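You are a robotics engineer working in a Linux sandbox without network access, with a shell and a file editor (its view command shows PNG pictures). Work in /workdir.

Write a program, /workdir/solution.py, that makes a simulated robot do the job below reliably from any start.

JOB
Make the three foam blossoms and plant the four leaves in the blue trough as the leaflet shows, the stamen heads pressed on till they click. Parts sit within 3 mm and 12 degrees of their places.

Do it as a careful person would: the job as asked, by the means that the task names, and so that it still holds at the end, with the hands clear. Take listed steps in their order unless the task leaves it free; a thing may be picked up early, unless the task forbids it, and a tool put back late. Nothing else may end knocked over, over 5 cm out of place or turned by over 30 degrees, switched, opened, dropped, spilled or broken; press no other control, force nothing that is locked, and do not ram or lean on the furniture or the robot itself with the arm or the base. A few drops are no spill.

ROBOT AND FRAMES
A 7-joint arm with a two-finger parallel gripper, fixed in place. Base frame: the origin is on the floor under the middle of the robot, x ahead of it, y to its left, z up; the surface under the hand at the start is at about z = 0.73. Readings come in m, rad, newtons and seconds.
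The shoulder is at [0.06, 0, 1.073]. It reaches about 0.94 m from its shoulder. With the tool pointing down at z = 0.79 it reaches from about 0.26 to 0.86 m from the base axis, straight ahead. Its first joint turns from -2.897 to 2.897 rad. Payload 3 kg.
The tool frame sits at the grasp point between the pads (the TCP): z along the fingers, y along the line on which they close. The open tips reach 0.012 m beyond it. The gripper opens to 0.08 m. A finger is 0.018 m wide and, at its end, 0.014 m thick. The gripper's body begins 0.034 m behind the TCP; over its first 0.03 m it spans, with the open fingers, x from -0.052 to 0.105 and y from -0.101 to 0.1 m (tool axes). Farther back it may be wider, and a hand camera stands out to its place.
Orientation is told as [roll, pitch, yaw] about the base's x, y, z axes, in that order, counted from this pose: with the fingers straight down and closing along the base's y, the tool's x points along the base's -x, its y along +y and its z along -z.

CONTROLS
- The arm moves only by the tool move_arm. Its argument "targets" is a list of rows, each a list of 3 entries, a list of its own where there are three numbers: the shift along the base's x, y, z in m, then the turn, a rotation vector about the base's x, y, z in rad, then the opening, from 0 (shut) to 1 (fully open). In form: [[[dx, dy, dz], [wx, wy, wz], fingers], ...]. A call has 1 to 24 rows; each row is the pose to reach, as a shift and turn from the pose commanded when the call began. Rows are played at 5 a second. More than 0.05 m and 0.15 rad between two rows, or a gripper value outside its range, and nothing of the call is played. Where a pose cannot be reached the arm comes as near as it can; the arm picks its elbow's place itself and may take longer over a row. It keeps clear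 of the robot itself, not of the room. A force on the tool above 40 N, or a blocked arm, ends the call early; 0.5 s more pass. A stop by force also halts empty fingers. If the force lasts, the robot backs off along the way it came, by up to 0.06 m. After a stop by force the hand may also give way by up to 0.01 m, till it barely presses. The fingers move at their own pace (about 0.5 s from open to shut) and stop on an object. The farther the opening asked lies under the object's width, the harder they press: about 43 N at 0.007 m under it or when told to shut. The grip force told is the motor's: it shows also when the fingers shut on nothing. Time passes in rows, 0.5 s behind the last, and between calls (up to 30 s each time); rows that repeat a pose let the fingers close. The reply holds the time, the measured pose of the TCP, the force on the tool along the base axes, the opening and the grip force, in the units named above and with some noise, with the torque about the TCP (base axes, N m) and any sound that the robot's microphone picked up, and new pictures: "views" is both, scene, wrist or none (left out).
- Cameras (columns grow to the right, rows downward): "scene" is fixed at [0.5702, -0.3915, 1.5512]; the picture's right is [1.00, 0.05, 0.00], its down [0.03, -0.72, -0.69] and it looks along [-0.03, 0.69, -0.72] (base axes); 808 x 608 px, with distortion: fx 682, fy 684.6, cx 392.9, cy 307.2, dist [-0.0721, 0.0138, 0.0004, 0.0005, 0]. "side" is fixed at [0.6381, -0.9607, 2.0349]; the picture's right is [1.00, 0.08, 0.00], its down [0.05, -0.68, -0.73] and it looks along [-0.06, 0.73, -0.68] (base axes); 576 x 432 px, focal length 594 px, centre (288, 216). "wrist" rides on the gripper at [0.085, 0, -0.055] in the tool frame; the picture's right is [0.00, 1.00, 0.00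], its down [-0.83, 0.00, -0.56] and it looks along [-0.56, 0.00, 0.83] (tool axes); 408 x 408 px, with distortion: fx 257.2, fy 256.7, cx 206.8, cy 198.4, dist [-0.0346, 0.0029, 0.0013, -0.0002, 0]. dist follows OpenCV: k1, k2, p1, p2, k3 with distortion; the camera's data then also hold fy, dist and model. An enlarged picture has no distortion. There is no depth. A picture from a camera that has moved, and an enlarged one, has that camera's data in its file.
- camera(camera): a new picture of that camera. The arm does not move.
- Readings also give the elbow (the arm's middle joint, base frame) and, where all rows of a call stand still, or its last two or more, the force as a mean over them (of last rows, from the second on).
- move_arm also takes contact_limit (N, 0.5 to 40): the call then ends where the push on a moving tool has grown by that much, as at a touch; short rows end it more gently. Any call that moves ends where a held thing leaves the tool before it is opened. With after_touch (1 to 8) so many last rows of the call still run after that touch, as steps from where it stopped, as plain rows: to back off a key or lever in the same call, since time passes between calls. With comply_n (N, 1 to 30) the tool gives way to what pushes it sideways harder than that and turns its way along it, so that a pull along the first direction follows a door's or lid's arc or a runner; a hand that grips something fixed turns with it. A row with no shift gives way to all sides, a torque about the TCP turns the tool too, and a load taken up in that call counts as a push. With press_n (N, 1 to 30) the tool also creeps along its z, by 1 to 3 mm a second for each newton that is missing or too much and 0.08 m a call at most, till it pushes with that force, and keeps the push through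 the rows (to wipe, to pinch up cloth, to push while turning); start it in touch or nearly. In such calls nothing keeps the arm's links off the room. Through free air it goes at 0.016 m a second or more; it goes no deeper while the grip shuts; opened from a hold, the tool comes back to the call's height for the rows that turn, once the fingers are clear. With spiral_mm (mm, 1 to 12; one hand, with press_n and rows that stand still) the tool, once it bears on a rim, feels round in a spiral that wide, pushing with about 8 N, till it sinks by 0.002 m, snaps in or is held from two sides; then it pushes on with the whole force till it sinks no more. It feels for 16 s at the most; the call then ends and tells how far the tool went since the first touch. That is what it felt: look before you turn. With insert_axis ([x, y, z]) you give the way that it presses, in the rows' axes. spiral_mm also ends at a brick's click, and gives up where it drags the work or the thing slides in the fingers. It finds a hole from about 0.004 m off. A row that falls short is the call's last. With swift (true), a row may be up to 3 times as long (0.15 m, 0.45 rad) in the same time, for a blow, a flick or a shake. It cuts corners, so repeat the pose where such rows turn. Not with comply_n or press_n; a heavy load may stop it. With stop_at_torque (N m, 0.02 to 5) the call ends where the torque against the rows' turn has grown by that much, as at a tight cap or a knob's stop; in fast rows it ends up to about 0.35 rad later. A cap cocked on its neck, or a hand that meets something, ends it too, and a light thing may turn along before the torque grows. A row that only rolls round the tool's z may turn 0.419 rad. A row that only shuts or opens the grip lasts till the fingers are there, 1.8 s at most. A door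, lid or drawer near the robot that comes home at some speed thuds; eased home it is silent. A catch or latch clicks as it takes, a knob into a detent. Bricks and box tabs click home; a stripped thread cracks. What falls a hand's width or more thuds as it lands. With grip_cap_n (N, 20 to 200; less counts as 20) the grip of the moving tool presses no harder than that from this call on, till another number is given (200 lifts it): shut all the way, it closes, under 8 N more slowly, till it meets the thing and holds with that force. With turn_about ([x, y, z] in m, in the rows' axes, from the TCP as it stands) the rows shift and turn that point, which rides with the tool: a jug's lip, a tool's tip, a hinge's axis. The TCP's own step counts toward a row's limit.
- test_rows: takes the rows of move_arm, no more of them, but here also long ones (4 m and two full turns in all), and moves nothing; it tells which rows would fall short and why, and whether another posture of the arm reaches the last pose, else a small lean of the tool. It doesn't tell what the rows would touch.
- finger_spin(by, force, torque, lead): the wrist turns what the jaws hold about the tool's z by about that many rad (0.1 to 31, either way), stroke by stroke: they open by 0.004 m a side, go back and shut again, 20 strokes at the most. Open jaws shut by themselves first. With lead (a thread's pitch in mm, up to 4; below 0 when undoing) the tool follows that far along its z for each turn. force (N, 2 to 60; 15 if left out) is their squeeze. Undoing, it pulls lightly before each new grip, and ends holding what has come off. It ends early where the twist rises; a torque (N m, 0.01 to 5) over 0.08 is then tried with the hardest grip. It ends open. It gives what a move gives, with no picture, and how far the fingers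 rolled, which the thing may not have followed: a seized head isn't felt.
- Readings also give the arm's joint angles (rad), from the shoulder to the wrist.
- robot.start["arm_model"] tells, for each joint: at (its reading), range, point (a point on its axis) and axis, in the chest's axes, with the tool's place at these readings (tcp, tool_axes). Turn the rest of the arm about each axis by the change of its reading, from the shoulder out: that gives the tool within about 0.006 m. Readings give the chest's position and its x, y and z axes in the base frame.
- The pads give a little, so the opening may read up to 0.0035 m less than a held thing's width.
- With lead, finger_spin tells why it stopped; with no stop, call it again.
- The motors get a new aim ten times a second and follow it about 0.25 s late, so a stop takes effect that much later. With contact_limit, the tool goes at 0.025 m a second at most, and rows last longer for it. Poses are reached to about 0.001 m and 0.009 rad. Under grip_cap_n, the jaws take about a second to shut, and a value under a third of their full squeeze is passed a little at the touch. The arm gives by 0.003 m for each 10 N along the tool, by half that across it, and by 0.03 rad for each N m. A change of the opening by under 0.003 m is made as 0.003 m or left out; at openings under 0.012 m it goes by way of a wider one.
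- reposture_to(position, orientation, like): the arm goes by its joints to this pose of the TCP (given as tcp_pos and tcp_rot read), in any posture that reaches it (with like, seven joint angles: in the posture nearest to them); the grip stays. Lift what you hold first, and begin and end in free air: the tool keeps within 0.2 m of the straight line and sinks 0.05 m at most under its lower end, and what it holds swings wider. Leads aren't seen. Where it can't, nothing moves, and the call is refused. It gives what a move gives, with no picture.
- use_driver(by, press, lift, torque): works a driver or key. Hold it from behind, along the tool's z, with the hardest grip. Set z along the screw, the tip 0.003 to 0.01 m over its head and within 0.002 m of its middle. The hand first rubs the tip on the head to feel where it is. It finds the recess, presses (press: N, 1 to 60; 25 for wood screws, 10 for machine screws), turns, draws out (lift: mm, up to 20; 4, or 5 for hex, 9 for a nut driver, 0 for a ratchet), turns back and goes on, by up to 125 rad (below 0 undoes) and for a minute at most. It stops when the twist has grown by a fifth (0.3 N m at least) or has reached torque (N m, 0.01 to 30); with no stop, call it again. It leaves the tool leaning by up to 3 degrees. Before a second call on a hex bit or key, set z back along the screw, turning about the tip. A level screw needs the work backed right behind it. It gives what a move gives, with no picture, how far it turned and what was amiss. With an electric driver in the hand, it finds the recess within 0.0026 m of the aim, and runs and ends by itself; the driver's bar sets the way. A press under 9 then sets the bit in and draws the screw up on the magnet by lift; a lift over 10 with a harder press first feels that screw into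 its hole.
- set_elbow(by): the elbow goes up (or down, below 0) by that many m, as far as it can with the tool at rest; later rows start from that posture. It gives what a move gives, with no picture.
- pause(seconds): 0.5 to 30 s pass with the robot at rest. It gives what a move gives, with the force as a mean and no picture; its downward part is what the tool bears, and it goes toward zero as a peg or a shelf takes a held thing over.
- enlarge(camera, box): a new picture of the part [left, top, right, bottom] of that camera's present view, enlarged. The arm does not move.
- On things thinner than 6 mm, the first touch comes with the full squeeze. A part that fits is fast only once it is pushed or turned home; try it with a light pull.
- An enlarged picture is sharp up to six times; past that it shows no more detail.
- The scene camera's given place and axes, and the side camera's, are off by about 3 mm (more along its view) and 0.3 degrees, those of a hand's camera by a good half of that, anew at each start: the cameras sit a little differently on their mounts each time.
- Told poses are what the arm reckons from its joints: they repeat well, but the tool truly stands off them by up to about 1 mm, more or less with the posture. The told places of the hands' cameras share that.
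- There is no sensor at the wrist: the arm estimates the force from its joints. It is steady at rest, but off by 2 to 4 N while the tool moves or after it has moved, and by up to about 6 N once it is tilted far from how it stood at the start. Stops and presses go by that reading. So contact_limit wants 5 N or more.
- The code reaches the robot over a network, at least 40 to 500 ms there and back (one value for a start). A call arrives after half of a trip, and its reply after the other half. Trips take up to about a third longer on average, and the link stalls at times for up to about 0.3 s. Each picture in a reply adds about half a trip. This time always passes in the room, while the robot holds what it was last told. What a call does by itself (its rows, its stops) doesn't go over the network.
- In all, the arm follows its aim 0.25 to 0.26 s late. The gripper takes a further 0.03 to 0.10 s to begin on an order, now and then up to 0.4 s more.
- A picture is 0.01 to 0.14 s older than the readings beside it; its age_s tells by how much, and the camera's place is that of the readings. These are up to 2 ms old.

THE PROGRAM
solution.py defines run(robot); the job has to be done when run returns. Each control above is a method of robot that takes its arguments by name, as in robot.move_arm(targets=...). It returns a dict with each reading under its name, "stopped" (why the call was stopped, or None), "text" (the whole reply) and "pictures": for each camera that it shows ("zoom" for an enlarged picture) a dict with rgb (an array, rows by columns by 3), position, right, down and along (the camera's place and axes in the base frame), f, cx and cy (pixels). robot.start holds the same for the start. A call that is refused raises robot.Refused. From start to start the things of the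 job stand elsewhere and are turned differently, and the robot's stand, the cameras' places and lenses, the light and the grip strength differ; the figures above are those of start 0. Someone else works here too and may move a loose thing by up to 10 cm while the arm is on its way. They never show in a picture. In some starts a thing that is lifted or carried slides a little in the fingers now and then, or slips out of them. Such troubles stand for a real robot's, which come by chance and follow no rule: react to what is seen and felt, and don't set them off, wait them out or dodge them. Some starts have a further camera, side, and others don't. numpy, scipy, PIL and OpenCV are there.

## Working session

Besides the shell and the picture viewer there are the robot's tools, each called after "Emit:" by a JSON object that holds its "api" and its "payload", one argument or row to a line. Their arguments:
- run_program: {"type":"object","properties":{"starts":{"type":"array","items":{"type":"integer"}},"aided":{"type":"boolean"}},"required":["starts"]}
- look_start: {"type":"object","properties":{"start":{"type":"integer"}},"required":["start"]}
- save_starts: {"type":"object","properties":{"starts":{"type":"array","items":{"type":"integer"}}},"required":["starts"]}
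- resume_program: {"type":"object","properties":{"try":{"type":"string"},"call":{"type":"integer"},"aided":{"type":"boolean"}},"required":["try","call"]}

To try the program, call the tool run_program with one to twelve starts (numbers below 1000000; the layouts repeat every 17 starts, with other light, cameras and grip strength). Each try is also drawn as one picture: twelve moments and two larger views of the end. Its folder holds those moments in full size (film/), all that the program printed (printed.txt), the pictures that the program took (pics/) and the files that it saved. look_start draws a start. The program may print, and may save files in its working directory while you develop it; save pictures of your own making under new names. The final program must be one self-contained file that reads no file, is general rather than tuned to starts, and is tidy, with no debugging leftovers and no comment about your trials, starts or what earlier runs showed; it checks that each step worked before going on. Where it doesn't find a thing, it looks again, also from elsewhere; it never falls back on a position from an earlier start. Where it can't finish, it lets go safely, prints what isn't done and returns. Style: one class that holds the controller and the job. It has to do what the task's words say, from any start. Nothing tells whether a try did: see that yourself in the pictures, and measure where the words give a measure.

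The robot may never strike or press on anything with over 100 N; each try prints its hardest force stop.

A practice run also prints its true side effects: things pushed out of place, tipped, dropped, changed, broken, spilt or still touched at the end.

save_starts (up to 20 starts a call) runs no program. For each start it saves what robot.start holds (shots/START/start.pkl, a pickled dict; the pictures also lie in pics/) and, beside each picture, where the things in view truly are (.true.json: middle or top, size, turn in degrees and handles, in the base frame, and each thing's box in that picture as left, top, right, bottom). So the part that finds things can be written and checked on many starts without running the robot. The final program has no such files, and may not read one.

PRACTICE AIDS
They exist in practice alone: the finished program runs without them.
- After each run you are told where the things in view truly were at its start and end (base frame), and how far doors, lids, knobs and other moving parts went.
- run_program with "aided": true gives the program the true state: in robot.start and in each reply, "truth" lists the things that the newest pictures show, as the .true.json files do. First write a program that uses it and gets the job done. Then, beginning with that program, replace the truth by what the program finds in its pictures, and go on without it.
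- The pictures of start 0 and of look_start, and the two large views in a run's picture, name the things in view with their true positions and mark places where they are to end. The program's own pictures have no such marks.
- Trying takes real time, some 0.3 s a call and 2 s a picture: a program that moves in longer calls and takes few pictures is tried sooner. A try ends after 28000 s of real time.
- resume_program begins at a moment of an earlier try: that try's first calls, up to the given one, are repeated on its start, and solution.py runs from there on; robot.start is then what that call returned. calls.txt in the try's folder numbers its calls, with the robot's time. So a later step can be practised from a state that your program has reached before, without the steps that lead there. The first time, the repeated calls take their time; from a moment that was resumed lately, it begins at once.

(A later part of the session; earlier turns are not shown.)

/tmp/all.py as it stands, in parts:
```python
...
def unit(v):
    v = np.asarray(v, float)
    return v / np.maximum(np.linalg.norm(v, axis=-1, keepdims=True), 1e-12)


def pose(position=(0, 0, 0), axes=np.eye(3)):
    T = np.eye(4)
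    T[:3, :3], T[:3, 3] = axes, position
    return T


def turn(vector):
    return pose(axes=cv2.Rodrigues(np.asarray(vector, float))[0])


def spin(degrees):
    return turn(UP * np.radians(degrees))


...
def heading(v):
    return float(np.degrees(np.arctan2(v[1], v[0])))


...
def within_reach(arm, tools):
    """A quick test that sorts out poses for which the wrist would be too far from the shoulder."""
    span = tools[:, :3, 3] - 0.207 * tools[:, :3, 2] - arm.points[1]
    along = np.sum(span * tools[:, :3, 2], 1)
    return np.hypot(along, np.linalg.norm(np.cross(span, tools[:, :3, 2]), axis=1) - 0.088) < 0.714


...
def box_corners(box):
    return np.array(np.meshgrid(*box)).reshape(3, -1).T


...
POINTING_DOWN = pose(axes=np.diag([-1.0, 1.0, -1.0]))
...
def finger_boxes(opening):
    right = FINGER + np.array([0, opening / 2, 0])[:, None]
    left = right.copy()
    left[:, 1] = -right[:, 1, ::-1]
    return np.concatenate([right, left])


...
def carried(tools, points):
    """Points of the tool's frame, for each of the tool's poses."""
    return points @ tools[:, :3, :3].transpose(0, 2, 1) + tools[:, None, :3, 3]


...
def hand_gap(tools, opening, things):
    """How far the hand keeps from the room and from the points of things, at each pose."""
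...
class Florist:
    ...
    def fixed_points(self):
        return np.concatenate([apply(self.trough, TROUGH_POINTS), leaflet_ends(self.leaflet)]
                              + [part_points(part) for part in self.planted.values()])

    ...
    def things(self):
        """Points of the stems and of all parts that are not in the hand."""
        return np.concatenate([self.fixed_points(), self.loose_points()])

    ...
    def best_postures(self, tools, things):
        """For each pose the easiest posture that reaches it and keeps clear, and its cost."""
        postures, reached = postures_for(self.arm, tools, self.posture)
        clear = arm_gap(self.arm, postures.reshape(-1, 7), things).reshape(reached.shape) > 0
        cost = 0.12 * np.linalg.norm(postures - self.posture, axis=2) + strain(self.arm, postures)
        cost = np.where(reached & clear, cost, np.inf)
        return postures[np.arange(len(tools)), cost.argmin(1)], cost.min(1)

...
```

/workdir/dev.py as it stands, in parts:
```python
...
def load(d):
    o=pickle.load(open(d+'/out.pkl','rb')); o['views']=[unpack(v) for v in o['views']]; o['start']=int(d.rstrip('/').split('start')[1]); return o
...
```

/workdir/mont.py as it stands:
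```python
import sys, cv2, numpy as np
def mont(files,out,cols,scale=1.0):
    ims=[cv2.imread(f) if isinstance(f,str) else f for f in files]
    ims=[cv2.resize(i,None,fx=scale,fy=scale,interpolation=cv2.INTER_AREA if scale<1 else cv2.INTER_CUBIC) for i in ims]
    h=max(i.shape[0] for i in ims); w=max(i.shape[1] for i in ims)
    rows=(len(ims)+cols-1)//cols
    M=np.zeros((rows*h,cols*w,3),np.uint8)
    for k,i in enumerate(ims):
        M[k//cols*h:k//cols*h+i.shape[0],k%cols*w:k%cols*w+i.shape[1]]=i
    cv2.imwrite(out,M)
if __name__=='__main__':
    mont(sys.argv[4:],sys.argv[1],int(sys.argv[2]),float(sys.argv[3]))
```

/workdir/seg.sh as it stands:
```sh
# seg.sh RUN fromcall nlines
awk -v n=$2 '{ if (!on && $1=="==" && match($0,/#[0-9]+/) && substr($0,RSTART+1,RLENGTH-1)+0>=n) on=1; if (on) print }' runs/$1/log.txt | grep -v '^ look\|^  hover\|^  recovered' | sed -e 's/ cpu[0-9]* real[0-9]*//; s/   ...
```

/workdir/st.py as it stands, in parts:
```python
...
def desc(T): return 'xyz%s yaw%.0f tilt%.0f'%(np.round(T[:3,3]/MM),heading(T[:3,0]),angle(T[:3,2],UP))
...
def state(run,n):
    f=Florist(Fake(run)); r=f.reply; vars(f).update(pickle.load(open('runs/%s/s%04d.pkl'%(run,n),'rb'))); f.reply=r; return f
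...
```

```bash
cd /workdir && cat dbg.py st.py t1.py t4.py b.sh; cat q3.py; ls shots | head -80 | tr '\n' ' '
```

```text
import pickle,sys,time,traceback,os
np.set_printoptions(precision=4,suppress=True,linewidth=170)
cv2.setNumThreads(1)
_log=open('log.txt','w'); _t0=time.time(); _n=[0]; _last={}
def log(*a): print(*a,file=_log,flush=True)
def desc(T): return 'xyz%s yaw%.1f tilt%.1f'%(np.round(T[:3,3]/MM,1),heading(T[:3,0]),angle(T[:3,2],UP))
def pack(v):
    d=dict(vars(v)); d.pop('lab'); d.pop('owner',0); d['depth0']=cv2.imencode('.png',np.minimum(d.pop('depth')*1e4,65000).astype(np.uint16))[1]; d['rgb']=cv2.imencode('.png',v.rgb)[1]; return d
def show(view,items,text=''):
    im=view.rgb[...,::-1].copy()
    for k,(m,T) in enumerate(items):
        for u in contour(view,m,T)[1]: cv2.circle(im,tuple(np.round(u*8).astype(int).tolist()),4,[(0,0,255),(255,0,255),(255,128,0)][k%3],-1,cv2.LINE_AA,3)
    _n[0]+=1; cv2.putText(im,'%d %s'%(_n[0],text),(2,16),0,.6,(255,255,255),2); cv2.imwrite('d%03d.jpg'%_n[0],im); pickle.dump((pack(view),[T for m,T in items]),open('d%03d.pkl'%_n[0],'wb')); return 'd%03d'%_n[0]
def state(f):
    r=f.reply; return '#%d t%.0f tcp%s ln%.0f w%.1f g%.1f F%s'%(f.robot.n,r['time_s'],np.round(f.tool[:3,3]/MM,1),angle(f.tool[:3,2],-UP),r['grip_width']/MM,r['finger_force'],np.round(f.world[:3,:3].T@r['wrist_force'],1))
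def wrap(name,after=None,before=None,failed=None):
    old=getattr(Florist,name)
    def new(self,*a,**k):
        t=time.process_time()
        if before: before(self,*a,**k)
        try: r=old(self,*a,**k)
        except Trouble as e:
            if not hasattr(e,'seen'): e.seen=1; log('  !!',name,e,'|',state(self),failed(self,*a) if failed else '')
            raise
        if after: after(self,r,time.process_time()-t,*a,**k)
        return r
    setattr(Florist,name,new)
_refine=refine
def refine(*a,**k):
    r=_refine(*a,**k); F=_last.setdefault('fits',[]); F.append(Record(**vars(r),model=a[0],views=a[2])); del F[:-60]; return r
def _snap(f,r,*a,**k): _last['view']=r
wrap('snap',_snap)
def lastfits(kind):
    F=[f for f in _last.get('fits',[]) if f.model is MODELS[kind]]; return [f for f in F if f.views[-1].rgb is F[-1].views[-1].rgb]
def bestfit(kind='trough'): return max(lastfits(kind),key=lambda f:f.fit,default=Record(fit=0,pose=np.eye(4),squash=0,views=[_last['view']]))
def showbest(kind,text):
    b=bestfit(kind); return 'fit%.2f n%d sq%.2f '%(b.fit,len(lastfits(kind)),b.squash)+' '.join(show(v,[(MODELS[kind],squashed(b.pose,v.tool[:3,1],b.squash)),(MODELS['trough'],v.screens[1][0])],text) for v in b.views)
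wrap('plan',lambda f,r,t,part,slot: log(' plan %.1fs'%t,desc(part.pose),'->',r.target.role,desc(r.target.pose),'c%.1f'%r.cost,'G',np.round(r.grasp.tools[:3,3]/MM,1),'th%.0f ln%.0f w%.0f'%(angle(r.grasp.tools[:3,2],-UP),angle((part.pose@r.grasp.tools)[:3,2],-UP),r.grasp.width/MM)),failed=lambda f,p,s:desc(p.pose))
def _held(f,r,t,**k):
    p=f.held; log('  held moved%.1f'%(r/MM),np.round(p.in_hand[:3,3]/MM,1),desc(p.pose),showbest(p.kind,'held'),state(f))
wrap('study_held',_held,failed=lambda f:showbest(f.held.kind,'held?'))
wrap('take',failed=lambda f,p,pl:showbest(p.kind,'take?'))
def _sort(f,r,t,views,point,radius):
    L=[p for p in f.loose if in_picture(views[-1],pixels(views[-1],middle_of(p)))]
    if radius==0: [show(v,[(MODELS[p.kind],p.pose) for p in L if p.sure],'look') for v in views]; return
    log(' look%d %.1fs'%(len(views),t),np.round(point/MM),' '.join('%s%s%s'%(p.kind,'' if p.sure else '?',np.round(middle_of(p)[:2]/MM).astype(int)) for p in L),[show(v,[(MODELS[p.kind],p.pose) for p in L if p.sure],'look') for v in views])
wrap('sort_out',_sort)
wrap('survey',lambda f,r,t,*a: log('survey',{k:sum(p.kind==k and p.sure for p in f.loose) for k in COLOURS},'clues',sum(not p.sure for p in f.loose)))
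wrap('find_leaflet',lambda f,r,t,v: log('leaflet',f.leaflet[0]/MM))
wrap('hover',lambda f,r,t,*a: log('  hover',r.role,desc(r.pose)))
wrap('lower',lambda f,r,t,T: log('  lower',r,state(f)))
wrap('press',lambda f,r,t,*a: log('  press',f.clicks,state(f)))
wrap('review',before=lambda f,slot: log(' review',slot.name,'#%d'%f.robot.n))
wrap('go'); wrap('put'); wrap('carry'); wrap('look')
wrap('sits_well',lambda f,r,t,p,slot,*a: log('  SITS' if r else '  !! sits badly','d%.1f a%.1f/%.1f'%(distance(p.pose,f.trough@slot.pose)/MM,*tilt_and_twist(p.kind,p.pose,f.trough@slot.pose)),desc(p.pose),showbest(p.kind,'sits')))
wrap('pick_out',before=lambda f,slot: (log('== %s cpu%.0f real%.0f'%(slot.name,time.process_time(),time.time()-_t0),state(f)),save(f)))
wrap('recover',lambda f,r,t: log('  recovered',state(f)))
wrap('travel')
wrap('wipe_off',lambda f,r,t,*a: log('  wiped',showbest('calyx','wipe'),state(f)) if distance(f.tool,_last['from'])>.002 else 0,before=lambda f,p:_last.update({'from':f.tool}))
wrap('turn_leaf',lambda f,r,t,p,d: log('  turned',r,'%.1f'%d,state(f)))
wrap('tamp',lambda f,r,t,*a: log('  tamped',state(f)))
wrap('grip',lambda f,r,t,*a: log('  grip',state(f)))
wrap('lift',lambda f,r,t: log('  lifted aside',np.round((f.tool[:2,3]-_last['from'][:2,3])/MM)) if np.linalg.norm(f.tool[:2,3]-_last['from'][:2,3])>.005 else 0,before=lambda f:_last.update({'from':f.tool}))
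wrap('slack',lambda f,r,t,*a: log('  slack',np.round(r/MM,1),'fit%.2f'%bestfit().fit) if r is not None else log('  NO SLACK',np.round(bestfit().pose[:3,3]/MM,1),showbest('trough','slack')))
wrap('follow_trough',lambda f,r,t: log('  TROUGH',desc(f.trough)))
CAP=2800
class Counted:
    def __init__(s,robot,n=0,start=None): s.r,s.n,s.Refused=robot,n,robot.Refused; s.start=start or robot.start
    def __getattr__(s,name):
        def call(**k):
            s.n+=1
            if s.n>CAP: raise Impasse('call cap')
            try: r=getattr(s.r,name)(**k)
            except s.Refused as e: log('    REFUSED',s.n,name,e,'from',np.array(getattr(s,'q',[])),'to',np.array(k.get('like',[])),np.array(k.get('position',[]))); raise
            if 'joint angles' in r: s.q=r['joint angles']
            if 'heard' in r['text']: log('    SOUND',s.n,[l for l in r['text'].split('\n') if 'heard' in l])
            if r.get('stopped'): log('    stop',s.n,r['stopped'][:90])
            return r
        return call
def save(f):
    d={k:v for k,v in vars(f).items() if k not in('robot','lens')}; d['reply']=None
    pickle.dump(d,open('s%04d.pkl'%f.robot.n,'wb'))
def restore(robot,run,n):
    st=pickle.load(open('/workdir/runs/%s/start.pkl'%run,'rb'))
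    f=Florist(Counted(robot,n,st)); vars(f).update(pickle.load(open('/workdir/runs/%s/s%04d.pkl'%(run,n),'rb'))); f.note(f.robot.pause(seconds=.5)); pickle.dump(st,open('start.pkl','wb')); return f
def fresh(robot):
    st=dict(robot.start); st['pictures']={'wrist':st['pictures']['wrist'],'scene':None}; pickle.dump(st,open('start.pkl','wb')); return Florist(Counted(robot))
def carry_on(f,kinds=("leaf","lane",*LAYERS,"head","leaf")):
    try:
        for kind in kinds: f.clear_lane() if kind=="lane" else f.complete(kind)
    except (Trouble,Impasse) as e: log('GAVE UP',e); print('GAVE UP',e)
    globals()['CAP']=1e9; f.withdraw()
    log('END',len(f.planted),state(f)); print('planted',len(f.planted))
wrap('clinging',lambda f,r,t: log('  CLINGS',r,show(_last['view'],[],'clings'),state(f)) if r else 0)
wrap('shed',lambda f,r,t: log('  shed',r,state(f)))
wrap('strip',lambda f,r,t,*a: log('  stripped',state(f),show(f.snap(apply(f.tool,UP*.008),.04),[],'strip')))
from dev import *
def desc(T): return 'xyz%s yaw%.0f tilt%.0f'%(np.round(T[:3,3]/MM),heading(T[:3,0]),angle(T[:3,2],UP))
class Fake:
    def __init__(s,run): s.start=pickle.load(open('runs/%s/start.pkl'%run,'rb'))
def state(run,n):
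    f=Florist(Fake(run)); r=f.reply; vars(f).update(pickle.load(open('runs/%s/s%04d.pkl'%(run,n),'rb'))); f.reply=r; return f
def say(r,p):
    if not r: return print('  none')
    G=r.grasp.tools; print('  ->',r.target.role,desc(r.target.pose),'c%.1f th%.0f ln%.0f w%.0f'%(r.cost,angle(G[:3,2],-UP),angle((p.pose@G)[:3,2],-UP),r.grasp.width/MM),np.round(G[:3,3]/MM,1))
def run(robot):
    f=fresh(robot); f.unhook(); f.find_trough(); f.survey(); carry_on(f)
def run(robot):
    globals()['CAP']=900
    f=fresh(robot); f.unhook(); f.find_trough(); f.survey(); rng=np.random.default_rng(int(abs(f.world[0,3])*1e6))
    for k in ('large','medium'): GRASPS[k]=chosen(GRASPS[k],slice(-3,None))
    try:
      for trial in range(60):
        try:
            C=[p for p in f.loose if p.sure and p.kind in('large','medium')]
            w=np.array([(1+6*(p.pose[2,3]<-.041)+6*(angle(p.pose[:3,2],UP)>3))*(1+3*(np.linalg.norm((p.pose[:3,3]-f.arm.points[1])[:2])>.8)) for p in C],float)
            part=C[rng.choice(len(C),p=w/w.sum())]; pt=middle_of(part); kind=part.kind
            f.inspect(pt); C=[p for p in f.loose if p.sure and p.kind==kind and np.linalg.norm(middle_of(p)-pt)<.04]
            if not C: f.scan(pt); continue
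            part=C[0]; f.awkward=[pt]*int(rng.integers(3)); placing=f.plan(part,anywhere(part)); G=placing.grasp
            L=apply(inverse(G.tools),MODELS[kind].hull)/MM; e=[np.average(L,0,np.exp(s*L[:,1]/.4)) for s in (-1,1)]
            T0=part.pose.copy(); tag='TRIAL %s R%.2f tilt%.0f z%.0f ln%.0f w%.1f x%.1f/%.1f d%.1f/%.1f'%(kind,np.linalg.norm((T0[:3,3]-f.arm.points[1])[:2]),angle(T0[:3,2],UP),T0[2,3]/MM,angle((T0@G.tools)[:3,2],-UP),G.width/MM,e[0][0],e[1][0],12-e[0][2],12-e[1][2])
            try: f.take(part,placing)
            except Trouble as e:
                held=f.held; g=f.reply['finger_force']; un=held and f.gripping()
                f.recover()
                d=min([np.linalg.norm((p.pose-T0)[:2,3]) for p in f.loose if p.kind==kind and p.sure],default=-1)
                log(tag,'UNSEEN' if un else 'LOST' if 'not in the' in str(e) else 'OTHER','%.0f'%(d/MM)); continue
            g=f.reply['finger_force']; up=f.tool
            f.move(shifted(up,UP*.02),.04,leeway=.03); f.move(up,.04,1)
            try: mv=f.study_held()
            except Trouble: log(tag,'LATER'); f.recover(); continue
            log(tag,'OK g%.1f moved%.1f turn%.1f'%(g,mv/MM,angle(part.pose[:3,2],T0[:3,2])))
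            f.move(shifted(f.tool,(T0[:3,3]-part.pose[:3,3])+UP*1.5*MM),.006,1,contact_limit=7); f.let_go()
        except (Trouble,f.robot.Refused,ValueError) as e: log('skip',e); f.recover()
    except Impasse: pass
    globals()['CAP']=1e9; f.withdraw()
cat src/[a-y]_*.py dbg.py ${1:-t1.py} > solution.py
from st import *
f=state('052_start87',927)
p=[q for q in f.loose if q.kind=='large'][0]; print(desc(p.pose)); sh=f.arm.points[1]; print('shoulder',sh)
out=unit((p.pose[:3,3]-sh)*[1,1,0]); R=np.linalg.norm((p.pose[:3,3]-sh)[:2]); print('R',R)
for roll in (0,90,180,270):
  row=[]
  for lean in range(0,85,10):
    z=out*np.sin(np.radians(lean))-UP*np.cos(np.radians(lean))
    rs=np.arange(.78,1.02,.005)
    tools=np.array([pose(np.r_[sh[:2]+out[:2]*r,BENCH[2,1]+.012],frame(z,out+UP*.5))@spin(roll)@pose(UP*-PAD_TIP) for r in rs])
    q,c=f.best_postures(tools,f.things()); g=hand_gap(tools,0.,f.things())
    ok=np.isfinite(c); row.append('%d:%s%s'%(lean,'%.3f'%rs[ok].max() if ok.any() else '-','' if g[-1]>0 else '(hand)'))
  print(roll,*row)
print(f.arm.limits)
0 1 10 11 12 13 14 15 16 1702 1712 1715 1719 1729 1732 1736 1749 1753 1766 1783 1800 1817 1834 1851 1868 1885 1902 1919 1936 2 3 4 5 6 7 8 9 
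```

```bash
cd /workdir && cat > far.py <<'E'
import json,glob,numpy as np
for s in range(17):
    seen={}
    for f in glob.glob('shots/%d/**/*.true.json'%s,recursive=True):
        d=json.load(open(f)); 
        if s==0 and not seen: print(str(d)[:600])
        L=d if isinstance(d,list) else d.get('things',d)
        for t in L:
            seen[t['name']]=t
    rows=[]
    for n,t in seen.items():
        p=t.get('middle') or t.get('top') or t.get('position')
        if p is None: continue
        R=np.hypot(p[0]-.06,p[1])
        if R>.76: rows.append('%s %.3f'%(n[:22],R))
    print(s,rows)
E
python3 far.py
```

```text
{'time_s': 0.0, 'things': [{'name': 'calyx', 'centre': [0.358, 0.471, 0.742], 'size': [0.031, 0.033, 0.012], 'yaw': -120.0, 'tilt': 0, 'foot_top_z': [0.736, 0.748], 'box': [240, 136, 261, 157]}, {'name': 'large petal layer', 'centre': [0.419, 0.75, 0.742], 'size': [0.056, 0.057, 0.013], 'yaw': -120.0, 'tilt': 0, 'foot_top_z': [0.736, 0.749], 'box': [396, 168, 421, 198]}, {'name': 'medium petal layer', 'centre': [0.287, 0.539, 0.743], 'size': [0.048, 0.049, 0.014], 'yaw': 120.0, 'tilt': 0, 'foot_top_z': [0.736, 0.75], 'box': [285, 79, 323, 117]}, {'name': 'small petal layer', 'centre': [0.478, 
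0 []
1 []
2 []
3 []
4 []
5 []
6 []
7 []
8 []
9 []
10 []
11 []
12 []
13 []
14 []
15 []
16 []
```

```bash
cd /workdir && sh ev.sh 052_start87 | cut -c1-900; grep -n "large petal layer of blossom" runs/052_start87/log.txt | head; sh seg.sh 052_start87 860 45 | cut -c1-200
```

```text
052_start87 V le4#92:R^r,Ssmsmsmsmsms,Hh= le3#283:Ss,Hh= le2#370:Ss,Hh= le1#452:Ss,T(bad 0.9 a5.6/111)Hh=.... + ca2#612:Rh(bad 0.2 a1.3/9),(bad 0.4 a0.5/9)Hh= +... la1#770:Hhmh(bad 0.4 a0.2/7),=0.4/0/8 + la3#883:R[is not in the fi],[no way to take],[no way to take],[no way to take],[no way to take],[no way to take],[no way to take],[no way to take],[no way to take],[no way to take],[no way to take],[no way to take],[no way to take],[no way to take],[no way to take],[no way to take],[no way to take],[no way to take],[no way to take],[no way to take],[no way to take],[no way to take] GAVE UP the la END 9 #1109 t1
215:== large petal layer of blossom 1 cpu138 real1215 #770 t966 tcp[115.9  33.5  92.9] ln17 w44.6 g0.1 F[1.8 1.2 1.1]
236:== large petal layer of blossom 1 cpu142 real1285 #832 t1037 tcp[-58.2  44.9  92. ] ln40 w69.7 g0.1 F[3.  0.7 2.2]
240:== large petal layer of blossom 2 cpu147 real1298 #842 t1048 tcp[-73.8  32.9 105.2] ln17 w69.7 g0.1 F[ 0.3  0.6 -0.9]
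253:== large petal layer of blossom 3 cpu154 real1351 #883 t1101 tcp[ -1.7  13.9 114. ] ln8 w69.5 g0.1 F[ 1.3  0.8 -1.7]
260:== large petal layer of blossom 3 cpu157 real1382 #917 t1151 tcp[-439.3   31.7  137.7] ln35 w75.4 g0.1 F[ 1.3  0.8 -1.2]
263:== large petal layer of blossom 3 cpu157 real1383 #918 t1154 tcp[-439.4   31.8  167.8] ln34 w75.4 g0.1 F[ 2.8  0.3 -1.1]
267:== large petal layer of blossom 3 cpu158 real1390 #927 t1165 tcp[-516.5   70.4   39.7] ln55 w75.4 g0.0 F[ 3.6 -0.1  0. ]
273:== large petal layer of blossom 3 cpu161 real1402 #943 t1183 tcp[ 44.1 -19.8 177.4] ln35 w75.4 g0.1 F[-0.1 -0.1 -1.9]
277:== large petal layer of blossom 3 cpu162 real1410 #951 t1194 tcp[-516.4   70.6   37.6] ln55 w75.4 g0.0 F[ 3.6  0.8 -0.9]
281:== large petal layer of blossom 3 cpu163 real1415 #958 t1200 tcp[-516.6   70.4   37.9] ln55 w75.4 g0.0 F[3.1 0.6 0.7]
== large petal layer of blossom 3 #883 ln8 w69.5 g0.1 F[1.3 0.8 -1.7]
 plan 0.5s xyz[-438.6 70.9 -45.5] yaw57.9 tilt8.5 -> rest xyz[-310.8 -59.9 -38.8] yaw180.0 tilt0.0 c17.0 G [2.6 -9.3 18.5] th26 ln17 w59
 grip #908 ln17 w51.5 g0.0 F[2.4 0.6 -0.4]
 !! study_held the large petal layer is not in the fingers | #911 ln17 w51.5 g0.1 F[2.3 0.8 0.6] fit0.82 n1 d124
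== large petal layer of blossom 3 #917 ln35 w75.4 g0.1 F[1.3 0.8 -1.2]
 !! plan no way to take the large petal layer | #917 ln35 w75.4 g0.1 F[1.3 0.8 -1.2] xyz[-547.7 121.8 -46. ] yaw42.2 tilt0.0
== large petal layer of blossom 3 #918 ln34 w75.4 g0.1 F[2.8 0.3 -1.1]
 !! plan no way to take the large petal layer | #926 ln55 w75.4 g0.0 F[3.3 -0. 1.3] xyz[-547.7 122.5 -46.7] yaw42.5 tilt0.3
== large petal layer of blossom 3 #927 ln55 w75.4 g0.0 F[3.6 -0.1 0. ]
 !! plan no way to take the large petal layer | #935 ln55 w75.4 g0.1 F[3.4 1.1 0.5] xyz[-547.8 122.5 -47. ] yaw42.5 tilt0.2
== large petal layer of blossom 3 #943 ln35 w75.4 g0.1 F[-0.1 -0.1 -1.9]
 !! plan no way to take the large petal layer | #950 ln55 w75.4 g0.0 F[4.7 1.1 1.5] xyz[-547.8 122.5 -46.9] yaw42.5 tilt0.1
== large petal layer of blossom 3 #951 ln55 w75.4 g0.0 F[3.6 0.8 -0.9]
 !! plan no way to take the large petal layer | #957 ln55 w75.4 g0.0 F[2.7 0.8 -0.4] xyz[-547.7 122.4 -46.8] yaw42.4 tilt0.2
== large petal layer of blossom 3 #958 ln55 w75.4 g0.0 F[3.1 0.6 0.7]
 !! plan no way to take the large petal layer | #964 ln55 w75.4 g0.0 F[2.2 0.2 1.5] xyz[-547.8 122.4 -46.8] yaw42.5 tilt0.3
== large petal layer of blossom 3 #965 ln55 w75.4 g0.1 F[2.4 0.3 0.4]
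 !! plan no way to take the large petal layer | #971 ln55 w75.4 g0.0 F[4.2 -0.3 0.6] xyz[-547.8 122.2 -46.9] yaw42.5 tilt0.3
== large petal layer of blossom 3 #979 ln34 w75.4 g0.1 F[0.4 1.1 -1.6]
 !! plan no way to take the large petal layer | #986 ln55 w75.4 g0.0 F[3.9 1.6 -0.6] xyz[-547.5 122.4 -46.8] yaw42.5 tilt0.3
== large petal layer of blossom 3 #987 ln55 w75.4 g0.1 F[3.2 -0.2 -0.7]
 !! plan no way to take the large petal layer | #993 ln55 w75.4 g0.1 F[2. -0.8 1.8] xyz[-547.6 122.3 -47. ] yaw42.5 tilt0.2
== large petal layer of blossom 3 #994 ln55 w75.4 g0.1 F[2.5 -1.7 -0.7]
 !! plan no way to take the large petal layer | #1002 ln55 w75.4 g0.0 F[4.5 0.9 1.2] xyz[-547.8 122.4 -47. ] yaw42.5 tilt0.2
== large petal layer of blossom 3 #1003 ln55 w75.4 g0.0 F[2.8 -0.1 0. ]
 !! plan no way to take the large petal layer | #1009 ln55 w75.4 g0.1 F[2.5 -0.8 1.1] xyz[-547.7 122.4 -47.2] yaw42.5 tilt0.2
== large petal layer of blossom 3 #1017 ln34 w75.4 g0.1 F[0.8 1.8 -0.8]
 !! plan no way to take the large petal layer | #1024 ln55 w75.4 g0.0 F[4.8 1.1 0.5] xyz[-547.7 122.4 -47.1] yaw42.5 tilt0.2
== large petal layer of blossom 3 #1025 ln55 w75.4 g0.0 F[3.4 -0. -1.9]
 !! plan no way to take the large petal layer | #1031 ln55 w75.4 g0.1 F[4. -1. 1.2] xyz[-547.7 122.5 -47.2] yaw42.5 tilt0.2
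== large petal layer of blossom 3 #1032 ln55 w75.4 g0.0 F[3.2 0.3 -1. ]
 !! plan no way to take the large petal layer | #1038 ln55 w75.4 g0.2 F[3.6 1.2 1.3] xyz[-547.7 122.4 -47. ] yaw42.5 tilt0.3
== large petal layer of blossom 3 #1039 ln55 w75.4 g0.0 F[3.6 -0.2 1.1]
 !! plan no way to take the large petal layer | #1045 ln55 w75.4 g0.0 F[4.3 0.2 -0.2] xyz[-547.8 122.4 -47. ] yaw42.5 tilt0.3
== large petal layer of blossom 3 #1053 ln34 w75.4 g0.0 F[1.5 1.9 -1.8]
 !! plan no way to take the large petal layer | #1061 ln55 w75.4 g0.0 F[2.5 -0.6 -0.3] xyz[-547.8 122.5 -46.9] yaw42.5 tilt0.1
== large petal layer of blossom 3 #1062 ln55 w75.4 g0.1 F[4. -0.6 -0.3]
 !! plan no way to take the large petal layer | #1068 ln55 w75.4 g0.1 F[3.5 0.6 -0.9] xyz[-547.7 122.5 -47. ] yaw42.5 tilt0.2
== large petal layer of blossom 3 #1069 ln55 w75.4 g0.0 F[3.6 -1.4 -0.4]
 !! plan no way to take the large petal layer | #1075 ln55 w75.4 g0.1 F[4.5 0.4 0.7] xyz[-547.6 122.4 -47. ] yaw42.5 tilt0.2
== large petal layer of blossom 3 #1076 ln55 w75.4 g0.1 F[3.8 -0.3 0.4]
 !! plan no way to take the large petal layer | #1082 ln55 w75.4 g0.0 F[3.5 0.4 0.8] xyz[-547.6 122.4 -46.9] yaw42.5 tilt0.2
== large petal layer of blossom 3 #1090 ln35 w75.4 g0.1 F[1.3 1.4 -2.2]
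 !! plan no way to take the large petal layer | #1097 ln55 w75.4 g0.1 F[3. 0.5 0.9] xyz[-547.8 122.5 -47.1] yaw42.5 tilt0.2
== large petal layer of blossom 3 #1098 ln55 w75.4 g0.1 F[3.7 1.3 -0.4]
```

```bash
cd /workdir && sed -i "s/t.get('middle')/t.get('centre')/; s/seen\[t\['name'\]\]=t/seen[(t['name'],tuple(t['centre']))]=t/; s/n\[:22\]/n[0][:6]/; s/print(str(d)\[:600\])/pass/" far.py && python3 far.py
```

```text
0 ['large  0.831', 'calyx 0.794', 'large  0.851', 'medium 0.777', 'leaf p 0.849']
1 ['large  0.781', 'leaf p 0.841']
2 ['large  0.770', 'large  0.837', 'medium 0.825']
3 ['medium 0.761', 'leaf p 0.830']
4 ['leaf p 0.785', 'leaf p 0.830']
5 ['large  0.770']
6 ['calyx 0.763', 'large  0.777', 'leaf p 0.823', 'leaf p 0.864']
7 ['large  0.790', 'calyx 0.764', 'medium 0.761', 'leaf p 0.821', 'leaf p 0.798']
8 ['large  0.782', 'leaf p 0.782', 'leaf p 0.815']
9 ['large  0.767']
10 ['calyx 0.794', 'large  0.846', 'medium 0.794', 'leaf p 0.850', 'leaf p 0.855']
11 ['large  0.762', 'leaf p 0.877', 'leaf p 0.830']
12 ['large  0.781']
13 ['calyx 0.766', 'large  0.818', 'medium 0.803', 'leaf p 0.840']
14 ['medium 0.769', 'calyx 0.766', 'large  0.781', 'leaf p 0.841', 'leaf p 0.847']
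15 ['leaf p 0.833']
16 []
```

```bash
cd /workdir && ls runs/055_start102/s1*.pkl | head -5; cat dev.py | head -20; cat > q4.py <<'E'
from st import *
f=state('055_start102',1094)
p=[q for q in f.loose if q.kind=='large'][0]; print(desc(p.pose)); sh=f.arm.points[1]; print('shoulder',sh)
out=unit((p.pose[:3,3]-sh)*[1,1,0]); R=np.linalg.norm((p.pose[:3,3]-sh)[:2]); print('R',R)
base=heading(out)
for op in (0,.08):
  corners=np.concatenate([box_corners(b) for b in finger_boxes(op)[[0,3]]]); 
  O=[(yaw,lean,roll) for yaw in range(-60,61,10) for lean in range(20,76,5) for roll in range(0,360,10)]
  T=np.array([spin(base+yaw)@turn([0,-np.radians(lean),0])@POINTING_DOWN@spin(roll) for yaw,lean,roll in O])
  C=carried(T,corners); k=(C[...,2]-.15*C@out).argmin(1); tip=C[np.arange(len(T)),k]
  best=np.zeros(len(T))
  for r in np.arange(.86,.95,.005):
    tools=T.copy(); tools[:,:3,3]=np.r_[sh[:2]+out[:2]*r,BENCH[2,1]+.002]-tip
    idx=np.flatnonzero(within_reach(f.arm,tools)); idx=idx[hand_gap(tools[idx],op,f.fixed_points())>0] if len(idx) else idx
    if not len(idx): break
    idx=idx[np.random.permutation(len(idx))[:200]]
    q,c=f.best_postures(tools[idx],f.things()); ok=idx[np.isfinite(c)]
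    print(op,'%.3f'%r,len(idx),len(ok),[O[i] for i in ok[:5]], q[np.isfinite(c)][:1].round(2))
E
export OMP_NUM_THREADS=1 OPENBLAS_NUM_THREADS=1; python3 q4.py
```

```text
runs/055_start102/s1008.pkl
runs/055_start102/s1050.pkl
runs/055_start102/s1084.pkl
runs/055_start102/s1094.pkl
runs/055_start102/s1095.pkl
import glob,pickle,sys,time,json
import os
open('/tmp/all.py','w').write(_src:=''.join(open(_f).read() for _f in sorted(glob.glob('/workdir/src/[a-y]_*.py')))); exec(compile(_src,'/tmp/all.py','exec'))
np.set_printoptions(precision=4,suppress=True,linewidth=170)
from mont import mont
def vfile(path):
    path=path.replace('.png',''); d=json.load(open(path+'.json')); d['rgb']=cv2.imread(path+'.png')[...,::-1]; return make_view(d)
def draw(view,items,scale=1,col=None):
    im=cv2.resize(view.rgb[...,::-1].copy(),None,fx=scale,fy=scale,interpolation=cv2.INTER_CUBIC)
    for k,(m,T) in enumerate(items):
        i,uv,n=contour(view,m,T)
        for u in uv:
            cv2.circle(im,tuple(np.round(((u+.5)*scale-.5)*8).astype(int).tolist()),5,col or [(0,0,255),(255,0,255),(255,128,0)][k%3],-1,cv2.LINE_AA,3)
    return im
def shapefit(build,p0,groups,mount=None,fitmount=False,reaches=(12,8,5,4,3,3),fixed=(),posedof=None,viewshift=0,verbose=True,minstr=2.0,prior=1.0):
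    """groups: list of dict(T,views[,run]); build(p)->(pieces,spacing). mount: dict run->6vec"""
    names=[k for k in p0 if k not in fixed]; p=dict(p0); mount={k:np.array(v,float) for k,v in (mount or {0:np.zeros(6)}).items()}; mk=list(mount)
    posedof=posedof or [0,1,2,3,4,5]; nd=len(posedof)
    keys=sorted({getattr(v,'key',0) for g in groups for v in g['views']}); vs={k:np.zeros(3) for k in keys}
    def eye(v,m,s): return shifted(v.told@nudged(np.eye(4),m[getattr(v,'run',mk[0])]*1e-3),s[getattr(v,'key',0)]*1e-3)
xyz[-491.  116.  -45.] yaw55 tilt2
shoulder [-0.0777 -0.7015  0.2975]
R 0.9160387072457742
0 0.860 148 148 [(30, 35, 180), (-40, 40, 160), (0, 40, 160), (-20, 35, 170), (-10, 35, 150)] [[ 1.44  1.41 -0.39  0.82  1.16  0.6   1.96]]
0 0.865 104 104 [(-30, 45, 190), (0, 40, 180), (20, 35, 200), (-30, 35, 180), (-10, 35, 160)] [[ 1.44  1.48 -0.36  0.75 -0.47  0.37 -1.79]]
0 0.870 73 70 [(-10, 35, 150), (20, 40, 180), (10, 40, 180), (0, 40, 160), (40, 40, 180)] [[ 1.17  1.48  0.16  0.69 -0.51  0.4  -3.2 ]]
0 0.875 42 42 [(0, 45, 170), (-20, 40, 180), (-10, 40, 160), (10, 45, 190), (10, 45, 180)] [[ 0.97  1.58  0.53  0.7  -1.08  0.21 -2.82]]
0 0.880 24 23 [(-20, 50, 180), (10, 50, 180), (10, 45, 190), (-30, 50, 170), (-20, 50, 170)] [[ 1.06  1.51  0.36  0.69 -1.56  0.37 -1.76]]
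0 0.885 6 4 [(-20, 50, 170), (-30, 50, 180), (-20, 45, 180), (-20, 50, 180)] [[ 1.29  1.53 -0.19  0.66 -0.8   0.21 -2.14]]
0.08 0.860 200 199 [(50, 25, 200), (-50, 45, 150), (60, 20, 180), (60, 35, 30), (-20, 35, 160)] [[ 0.89  1.56  0.94  0.72 -0.73  0.84 -3.59]]
0.08 0.865 200 199 [(-40, 35, 320), (50, 35, 200), (-60, 50, 170), (10, 30, 190), (40, 40, 200)] [[ 1.31  1.42 -0.17  0.7  -0.43  0.61  0.38]]
0.08 0.870 190 189 [(0, 50, 160), (10, 35, 190), (50, 35, 200), (30, 35, 200), (0, 45, 170)] [[ 0.94  1.59  0.5   0.67 -1.03  0.11 -3.04]]
0.08 0.875 134 130 [(-30, 40, 170), (10, 40, 180), (-20, 45, 150), (20, 30, 180), (30, 30, 180)] [[ 1.07  1.36  0.25  0.87 -1.18  0.48 -2.04]]
0.08 0.880 98 97 [(30, 30, 180), (10, 40, 190), (-10, 45, 170), (40, 35, 190), (-20, 45, 150)] [[ 0.95  1.54  0.75  0.76 -0.66  0.58 -3.57]]
0.08 0.885 66 63 [(50, 35, 180), (40, 40, 190), (40, 35, 180), (-30, 35, 170), (10, 45, 180)] [[ 1.24  1.4  -0.01  0.74  0.75  0.73  1.75]]
0.08 0.890 41 40 [(-40, 50, 160), (50, 40, 180), (-20, 50, 160), (20, 40, 180), (40, 40, 180)] [[ 1.4   1.42 -0.36  0.8  -0.75  0.44 -1.98]]
0.08 0.895 22 22 [(20, 45, 180), (30, 40, 180), (-30, 50, 170), (40, 50, 180), (40, 40, 180)] [[ 1.    1.6   0.67  0.73 -0.57  0.22 -3.46]]
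0.08 0.900 9 7 [(30, 50, 180), (40, 50, 180), (40, 45, 180), (40, 50, 190), (-30, 50, 170)] [[1.3  1.46 0.03 0.72 1.15 0.37 1.67]]
0.08 0.905 2 2 [(40, 50, 180), (30, 50, 180)] [[1.2  1.48 0.16 0.67 0.97 0.52 1.6 ]]
```

View /workdir/runs/055_start102/d150.jpg

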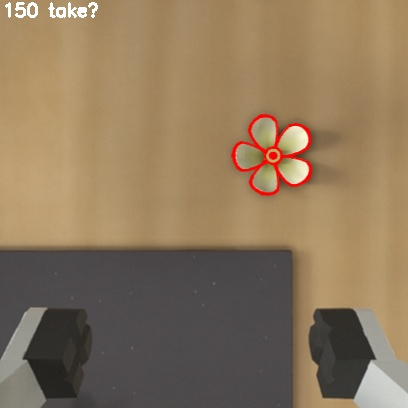

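```bash
cd /workdir && cp -r src src_055 && cat sub.py && cat src/h_parts.py | head -80 && cat src/a_geom.py src/z_run.py
```

```text
def sub(path, old, new):
    s=open(path).read(); assert s.count(old)==1,(path,old[:50],s.count(old)); open(path,'w').write(s.replace(old,new))
def subdef(path, name, new):
    import re
    s=open(path).read(); m=re.search(r'^( *)def %s\(.*?(?=^\n+\1(?:def |# ---)|^\n\n\S|\Z)'%name,s,re.S|re.M); assert m,name
    open(path,'w').write(s[:m.start()]+new.lstrip('\n')+s[m.end():])


# ---------------------------------------------------------------- telling parts from what they lie on

BACKDROP_TINTS = np.array([(0.2, -0.32), (0.06, 0.03), (0.23, -0.26), (-0.06, 0.04), (0.04, -0.03)])


def backdrop(view):
    """What each pixel would show without the parts: 0 hidden or unknown, 1 wood, 2 mat, 3 soil, 4 trough, 5 floor."""
    uv = np.dstack(np.meshgrid(*[np.arange(0.5, n, 2) for n in view.size]))
    eye, bench, mat, soil = view.eye[:3, 3], *[at_height(view, uv, box[2, 1]) for box in (BENCH, MAT, TROUGH)]
    label = np.where(bench[..., 1] < BENCH_FRONT, 5, 1)
    label[box_gap(mat, MAT) < 1e-6] = 2
    label[screened(eye, bench, ROOM[3:4] + [-MM, MM])] = 1
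    to_trough = inverse(view.screens[1][0])
    label[screened(apply(to_trough, eye), apply(to_trough, bench), ROOM[2:3] + [-MM, MM])] = 4
    label[box_gap(apply(to_trough, soil) * [1, 1, 0] - 0.01 * UP, TROUGH) < -4.2 * MM] = 3
    for T, solids in (view.screens[-1], (np.eye(4), ROOM[4:])):
        label[screened(apply(inverse(T), eye), apply(inverse(T), bench), solids + [-3 * MM, 3 * MM])] = 0
    label[np.abs(bench[..., 0] + 0.02) > 0.592] = 0
    return cv2.resize(label.astype(np.uint8), tuple(view.size), interpolation=cv2.INTER_NEAREST)


def hand_mask(view):
    mask, (T, solids) = np.zeros(view.rgb.shape[:2], np.uint8), view.screens[0]
    for box in solids[:2 * len(FINGER)] + [-2 * MM, 2 * MM]:
        cv2.fillConvexPoly(mask, cv2.convexHull(pixels(view, apply(T, box_corners(box))).astype(np.int32)), 1)
    return mask > 0


def tints(view):
    """Red and blue against green, as logarithms: these change little with shade."""
    logs = np.log(cv2.GaussianBlur(view.rgb.astype(np.float32), (0, 0), 0.9) + 6)
    return logs[..., ::2] - logs[..., 1:2]


def foreground(view):
    """The pixels that differ from the backdrop, and those of which nothing can be told."""
    label, tint, green = backdrop(view), tints(view), view.rgb[..., 1].astype(np.float32)
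    grain = np.linalg.norm(at_height(view, view.centre, MAT[2, 1]) - view.eye[:3, 3]) / view.focal[0] / MM
    blind = (label == 0) | hand_mask(view)
    odd, borders = np.full(label.shape, 9.0), np.zeros(label.shape)
    for k, usual in enumerate(BACKDROP_TINTS, 1):
        plain = (label == k) & (np.linalg.norm(tint - usual, axis=2) < 0.22) & ~blind & (view.owner == 0)
        typical = np.median(np.vstack([tint[plain], np.tile(usual, (200, 1))]), 0)
        way = typical - usual
        share = np.clip((tint - usual) @ way / (way @ way + 1e-6), 0.6 * (np.linalg.norm(way) < 0.09), 1)
        differs = np.linalg.norm(tint - usual - share[..., None] * way, axis=2)
        if k == 1:
            paler = cv2.morphologyEx(cv2.blur(view.rgb[..., 2], (3, 3)), cv2.MORPH_TOPHAT, disc(11 / grain)) > 18
            differs = np.where(view.rgb[..., 0] > 250,
                               np.maximum(paler & (tint[..., 1] > -0.2), -0.36 - tint[..., 1]), differs)
        if k == 2 and plain.any():
            differs[green > 2.3 * np.median(green[plain])] = 1
        near = cv2.dilate((label == k).astype(np.uint8), disc(2.5 / grain)) > 0
        odd, borders = np.where(near, np.minimum(odd, differs), odd), borders + near
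    mask = ((odd > np.where(borders > 1, 0.17, 0.12)) & ~blind).astype(np.uint8)
    mask = cv2.morphologyEx(mask, cv2.MORPH_OPEN, disc(0.7 / grain))
    return cv2.morphologyEx(mask, cv2.MORPH_CLOSE, disc(1.0 / grain)) > 0, blind


def disc(radius):
    return cv2.getStructuringElement(cv2.MORPH_ELLIPSE, (2 * max(1, int(round(radius))) + 1,) * 2)
"""Builds the foam blossom kit: leaves, calyxes, petal layers and stamen heads, in the leaflet's order."""
import re
from contextlib import suppress
from types import SimpleNamespace as Record

import cv2
import numpy as np
from scipy.ndimage import distance_transform_edt
from scipy.spatial import cKDTree
from scipy.spatial.transform import Rotation

MM = 0.001
UP = np.array([0.0, 0.0, 1.0])


# ---------------------------------------------------------------- poses (4 x 4 matrices)

def unit(v):
    v = np.asarray(v, float)
    return v / np.maximum(np.linalg.norm(v, axis=-1, keepdims=True), 1e-12)


def pose(position=(0, 0, 0), axes=np.eye(3)):
    T = np.eye(4)
    T[:3, :3], T[:3, 3] = axes, position
    return T


def turn(vector):
    return pose(axes=cv2.Rodrigues(np.asarray(vector, float))[0])


def spin(degrees):
    return turn(UP * np.radians(degrees))


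def shifted(T, shift):
    return pose(shift) @ T


def nudged(T, step, pivot=(0, 0, 0)):
    """T shifted by step[:3] and turned by step[3:6], in the outer frame, about a pivot of its own."""
    return pose(apply(T, pivot) + step[:3], turn(step[3:6])[:3, :3] @ T[:3, :3]) @ inverse(pose(pivot))


def inverse(T):
    return np.linalg.inv(T)


def apply(T, points):
    return np.asarray(points, float) @ T[:3, :3].T + T[:3, 3]


def rotation_between(A, B):
    return Rotation.from_matrix(B[:3, :3] @ A[:3, :3].T).as_rotvec()


def distance(A, B):
    return float(np.linalg.norm(A[:3, 3] - B[:3, 3]))


def angle(a, b):
    return float(np.degrees(np.arccos(np.clip(unit(a) @ unit(b), -1, 1))))


def heading(v):
    return float(np.degrees(np.arctan2(v[1], v[0])))


def bearing(degrees):
    return np.array([np.cos(np.radians(degrees)), np.sin(np.radians(degrees)), 0.0])


def levelled(T, height):
    """T set upright at that height."""
    return pose(np.r_[T[:2, 3], height]) @ spin(heading(T[:3, 0]))


def wrapped(degrees, period=360.0):
    return (degrees + period / 2) % period - period / 2


def frame(z, x):
    """Axes with the given z, and x as near to the given one as can be."""
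    z = unit(z)
    y = unit(np.cross(z, x))
    return np.column_stack([np.cross(y, z), y, z])


# ---------------------------------------------------------------- meshes (built in mm)

def grid_faces(rows, columns, closed):
    i, j = np.meshgrid(np.arange(rows - 1), np.arange(columns - (not closed)), indexing="ij")
    a, b = (i * columns + j).ravel(), (i * columns + (j + 1) % columns).ravel()
    return np.concatenate([np.column_stack([a, b, b + columns]), np.column_stack([a, b + columns, a + columns])])


def surface(points, closed=False):
    points = np.asarray(points, float)
    return points.reshape(-1, 3), grid_faces(*points.shape[:2], closed)


def lathe(profile, at=(0, 0), sides=20):
    """The solid of revolution of (radius, height) pairs."""
    a = np.linspace(0, 2 * np.pi, sides, endpoint=False)
    rings = [np.column_stack([at[0] + max(r, 0.01) * np.cos(a), at[1] + max(r, 0.01) * np.sin(a), z + 0 * a])
             for r, z in profile]
    return surface(rings, closed=True)


def spread_out(points, count):
    """So many of the points, as far apart as may be."""
    chosen, apart = [], np.linalg.norm(points - points.mean(0), axis=1) + 1
    for _ in range(count):
        chosen.append(points[apart.argmax()])
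        apart = np.minimum(apart, np.linalg.norm(points - chosen[-1], axis=1))
    return np.array(chosen)


def mesh(pieces, spacing, crease=35):
    """Joins pieces, and lays sample points along all edges that could show as a contour."""
    starts = np.cumsum([0] + [len(v) for v, _ in pieces])
    vertices = np.concatenate([v for v, _ in pieces]) * MM
    faces = np.concatenate([f + s for (_, f), s in zip(pieces, starts)])
    corners = vertices[faces]
    normals = unit(np.cross(corners[:, 1] - corners[:, 0], corners[:, 2] - corners[:, 0]) * 1e9)
    sides = {}
    for index, face in enumerate(faces):
        for k in range(3):
            sides.setdefault(tuple(sorted((face[k], face[k - 1]))), []).append(index)
    ends, beside = np.array(list(sides)), np.array([(f[0], f[-1]) for f in sides.values()])
    bend = np.sum(normals[beside[:, 0]] * normals[beside[:, 1]], 1)
    sharp = (beside[:, 0] == beside[:, 1]) | (bend < np.cos(np.radians(crease)))
    length = np.linalg.norm(vertices[ends[:, 1]] - vertices[ends[:, 0]], axis=1) / MM
    count = np.ceil(length / spacing).astype(int) * (length > 0.1) * (sharp | (bend < 0.99999))
    edge = np.repeat(np.arange(len(ends)), count)
    share = np.concatenate([(np.arange(n) + 0.5) / n for n in count if n])[:, None]
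    first, second = vertices[ends[edge, 0]], vertices[ends[edge, 1]]
    points = first + (second - first) * share
    return Record(vertices=vertices, faces=faces, normals=normals, points=points, tangents=unit(second - first),
                  beside=beside[edge], sharp=sharp[edge], hull=spread_out(points, 120),
                  middle=(vertices.min(0) + vertices.max(0)) / 2)


def run(robot):
    Florist(robot).build()
```

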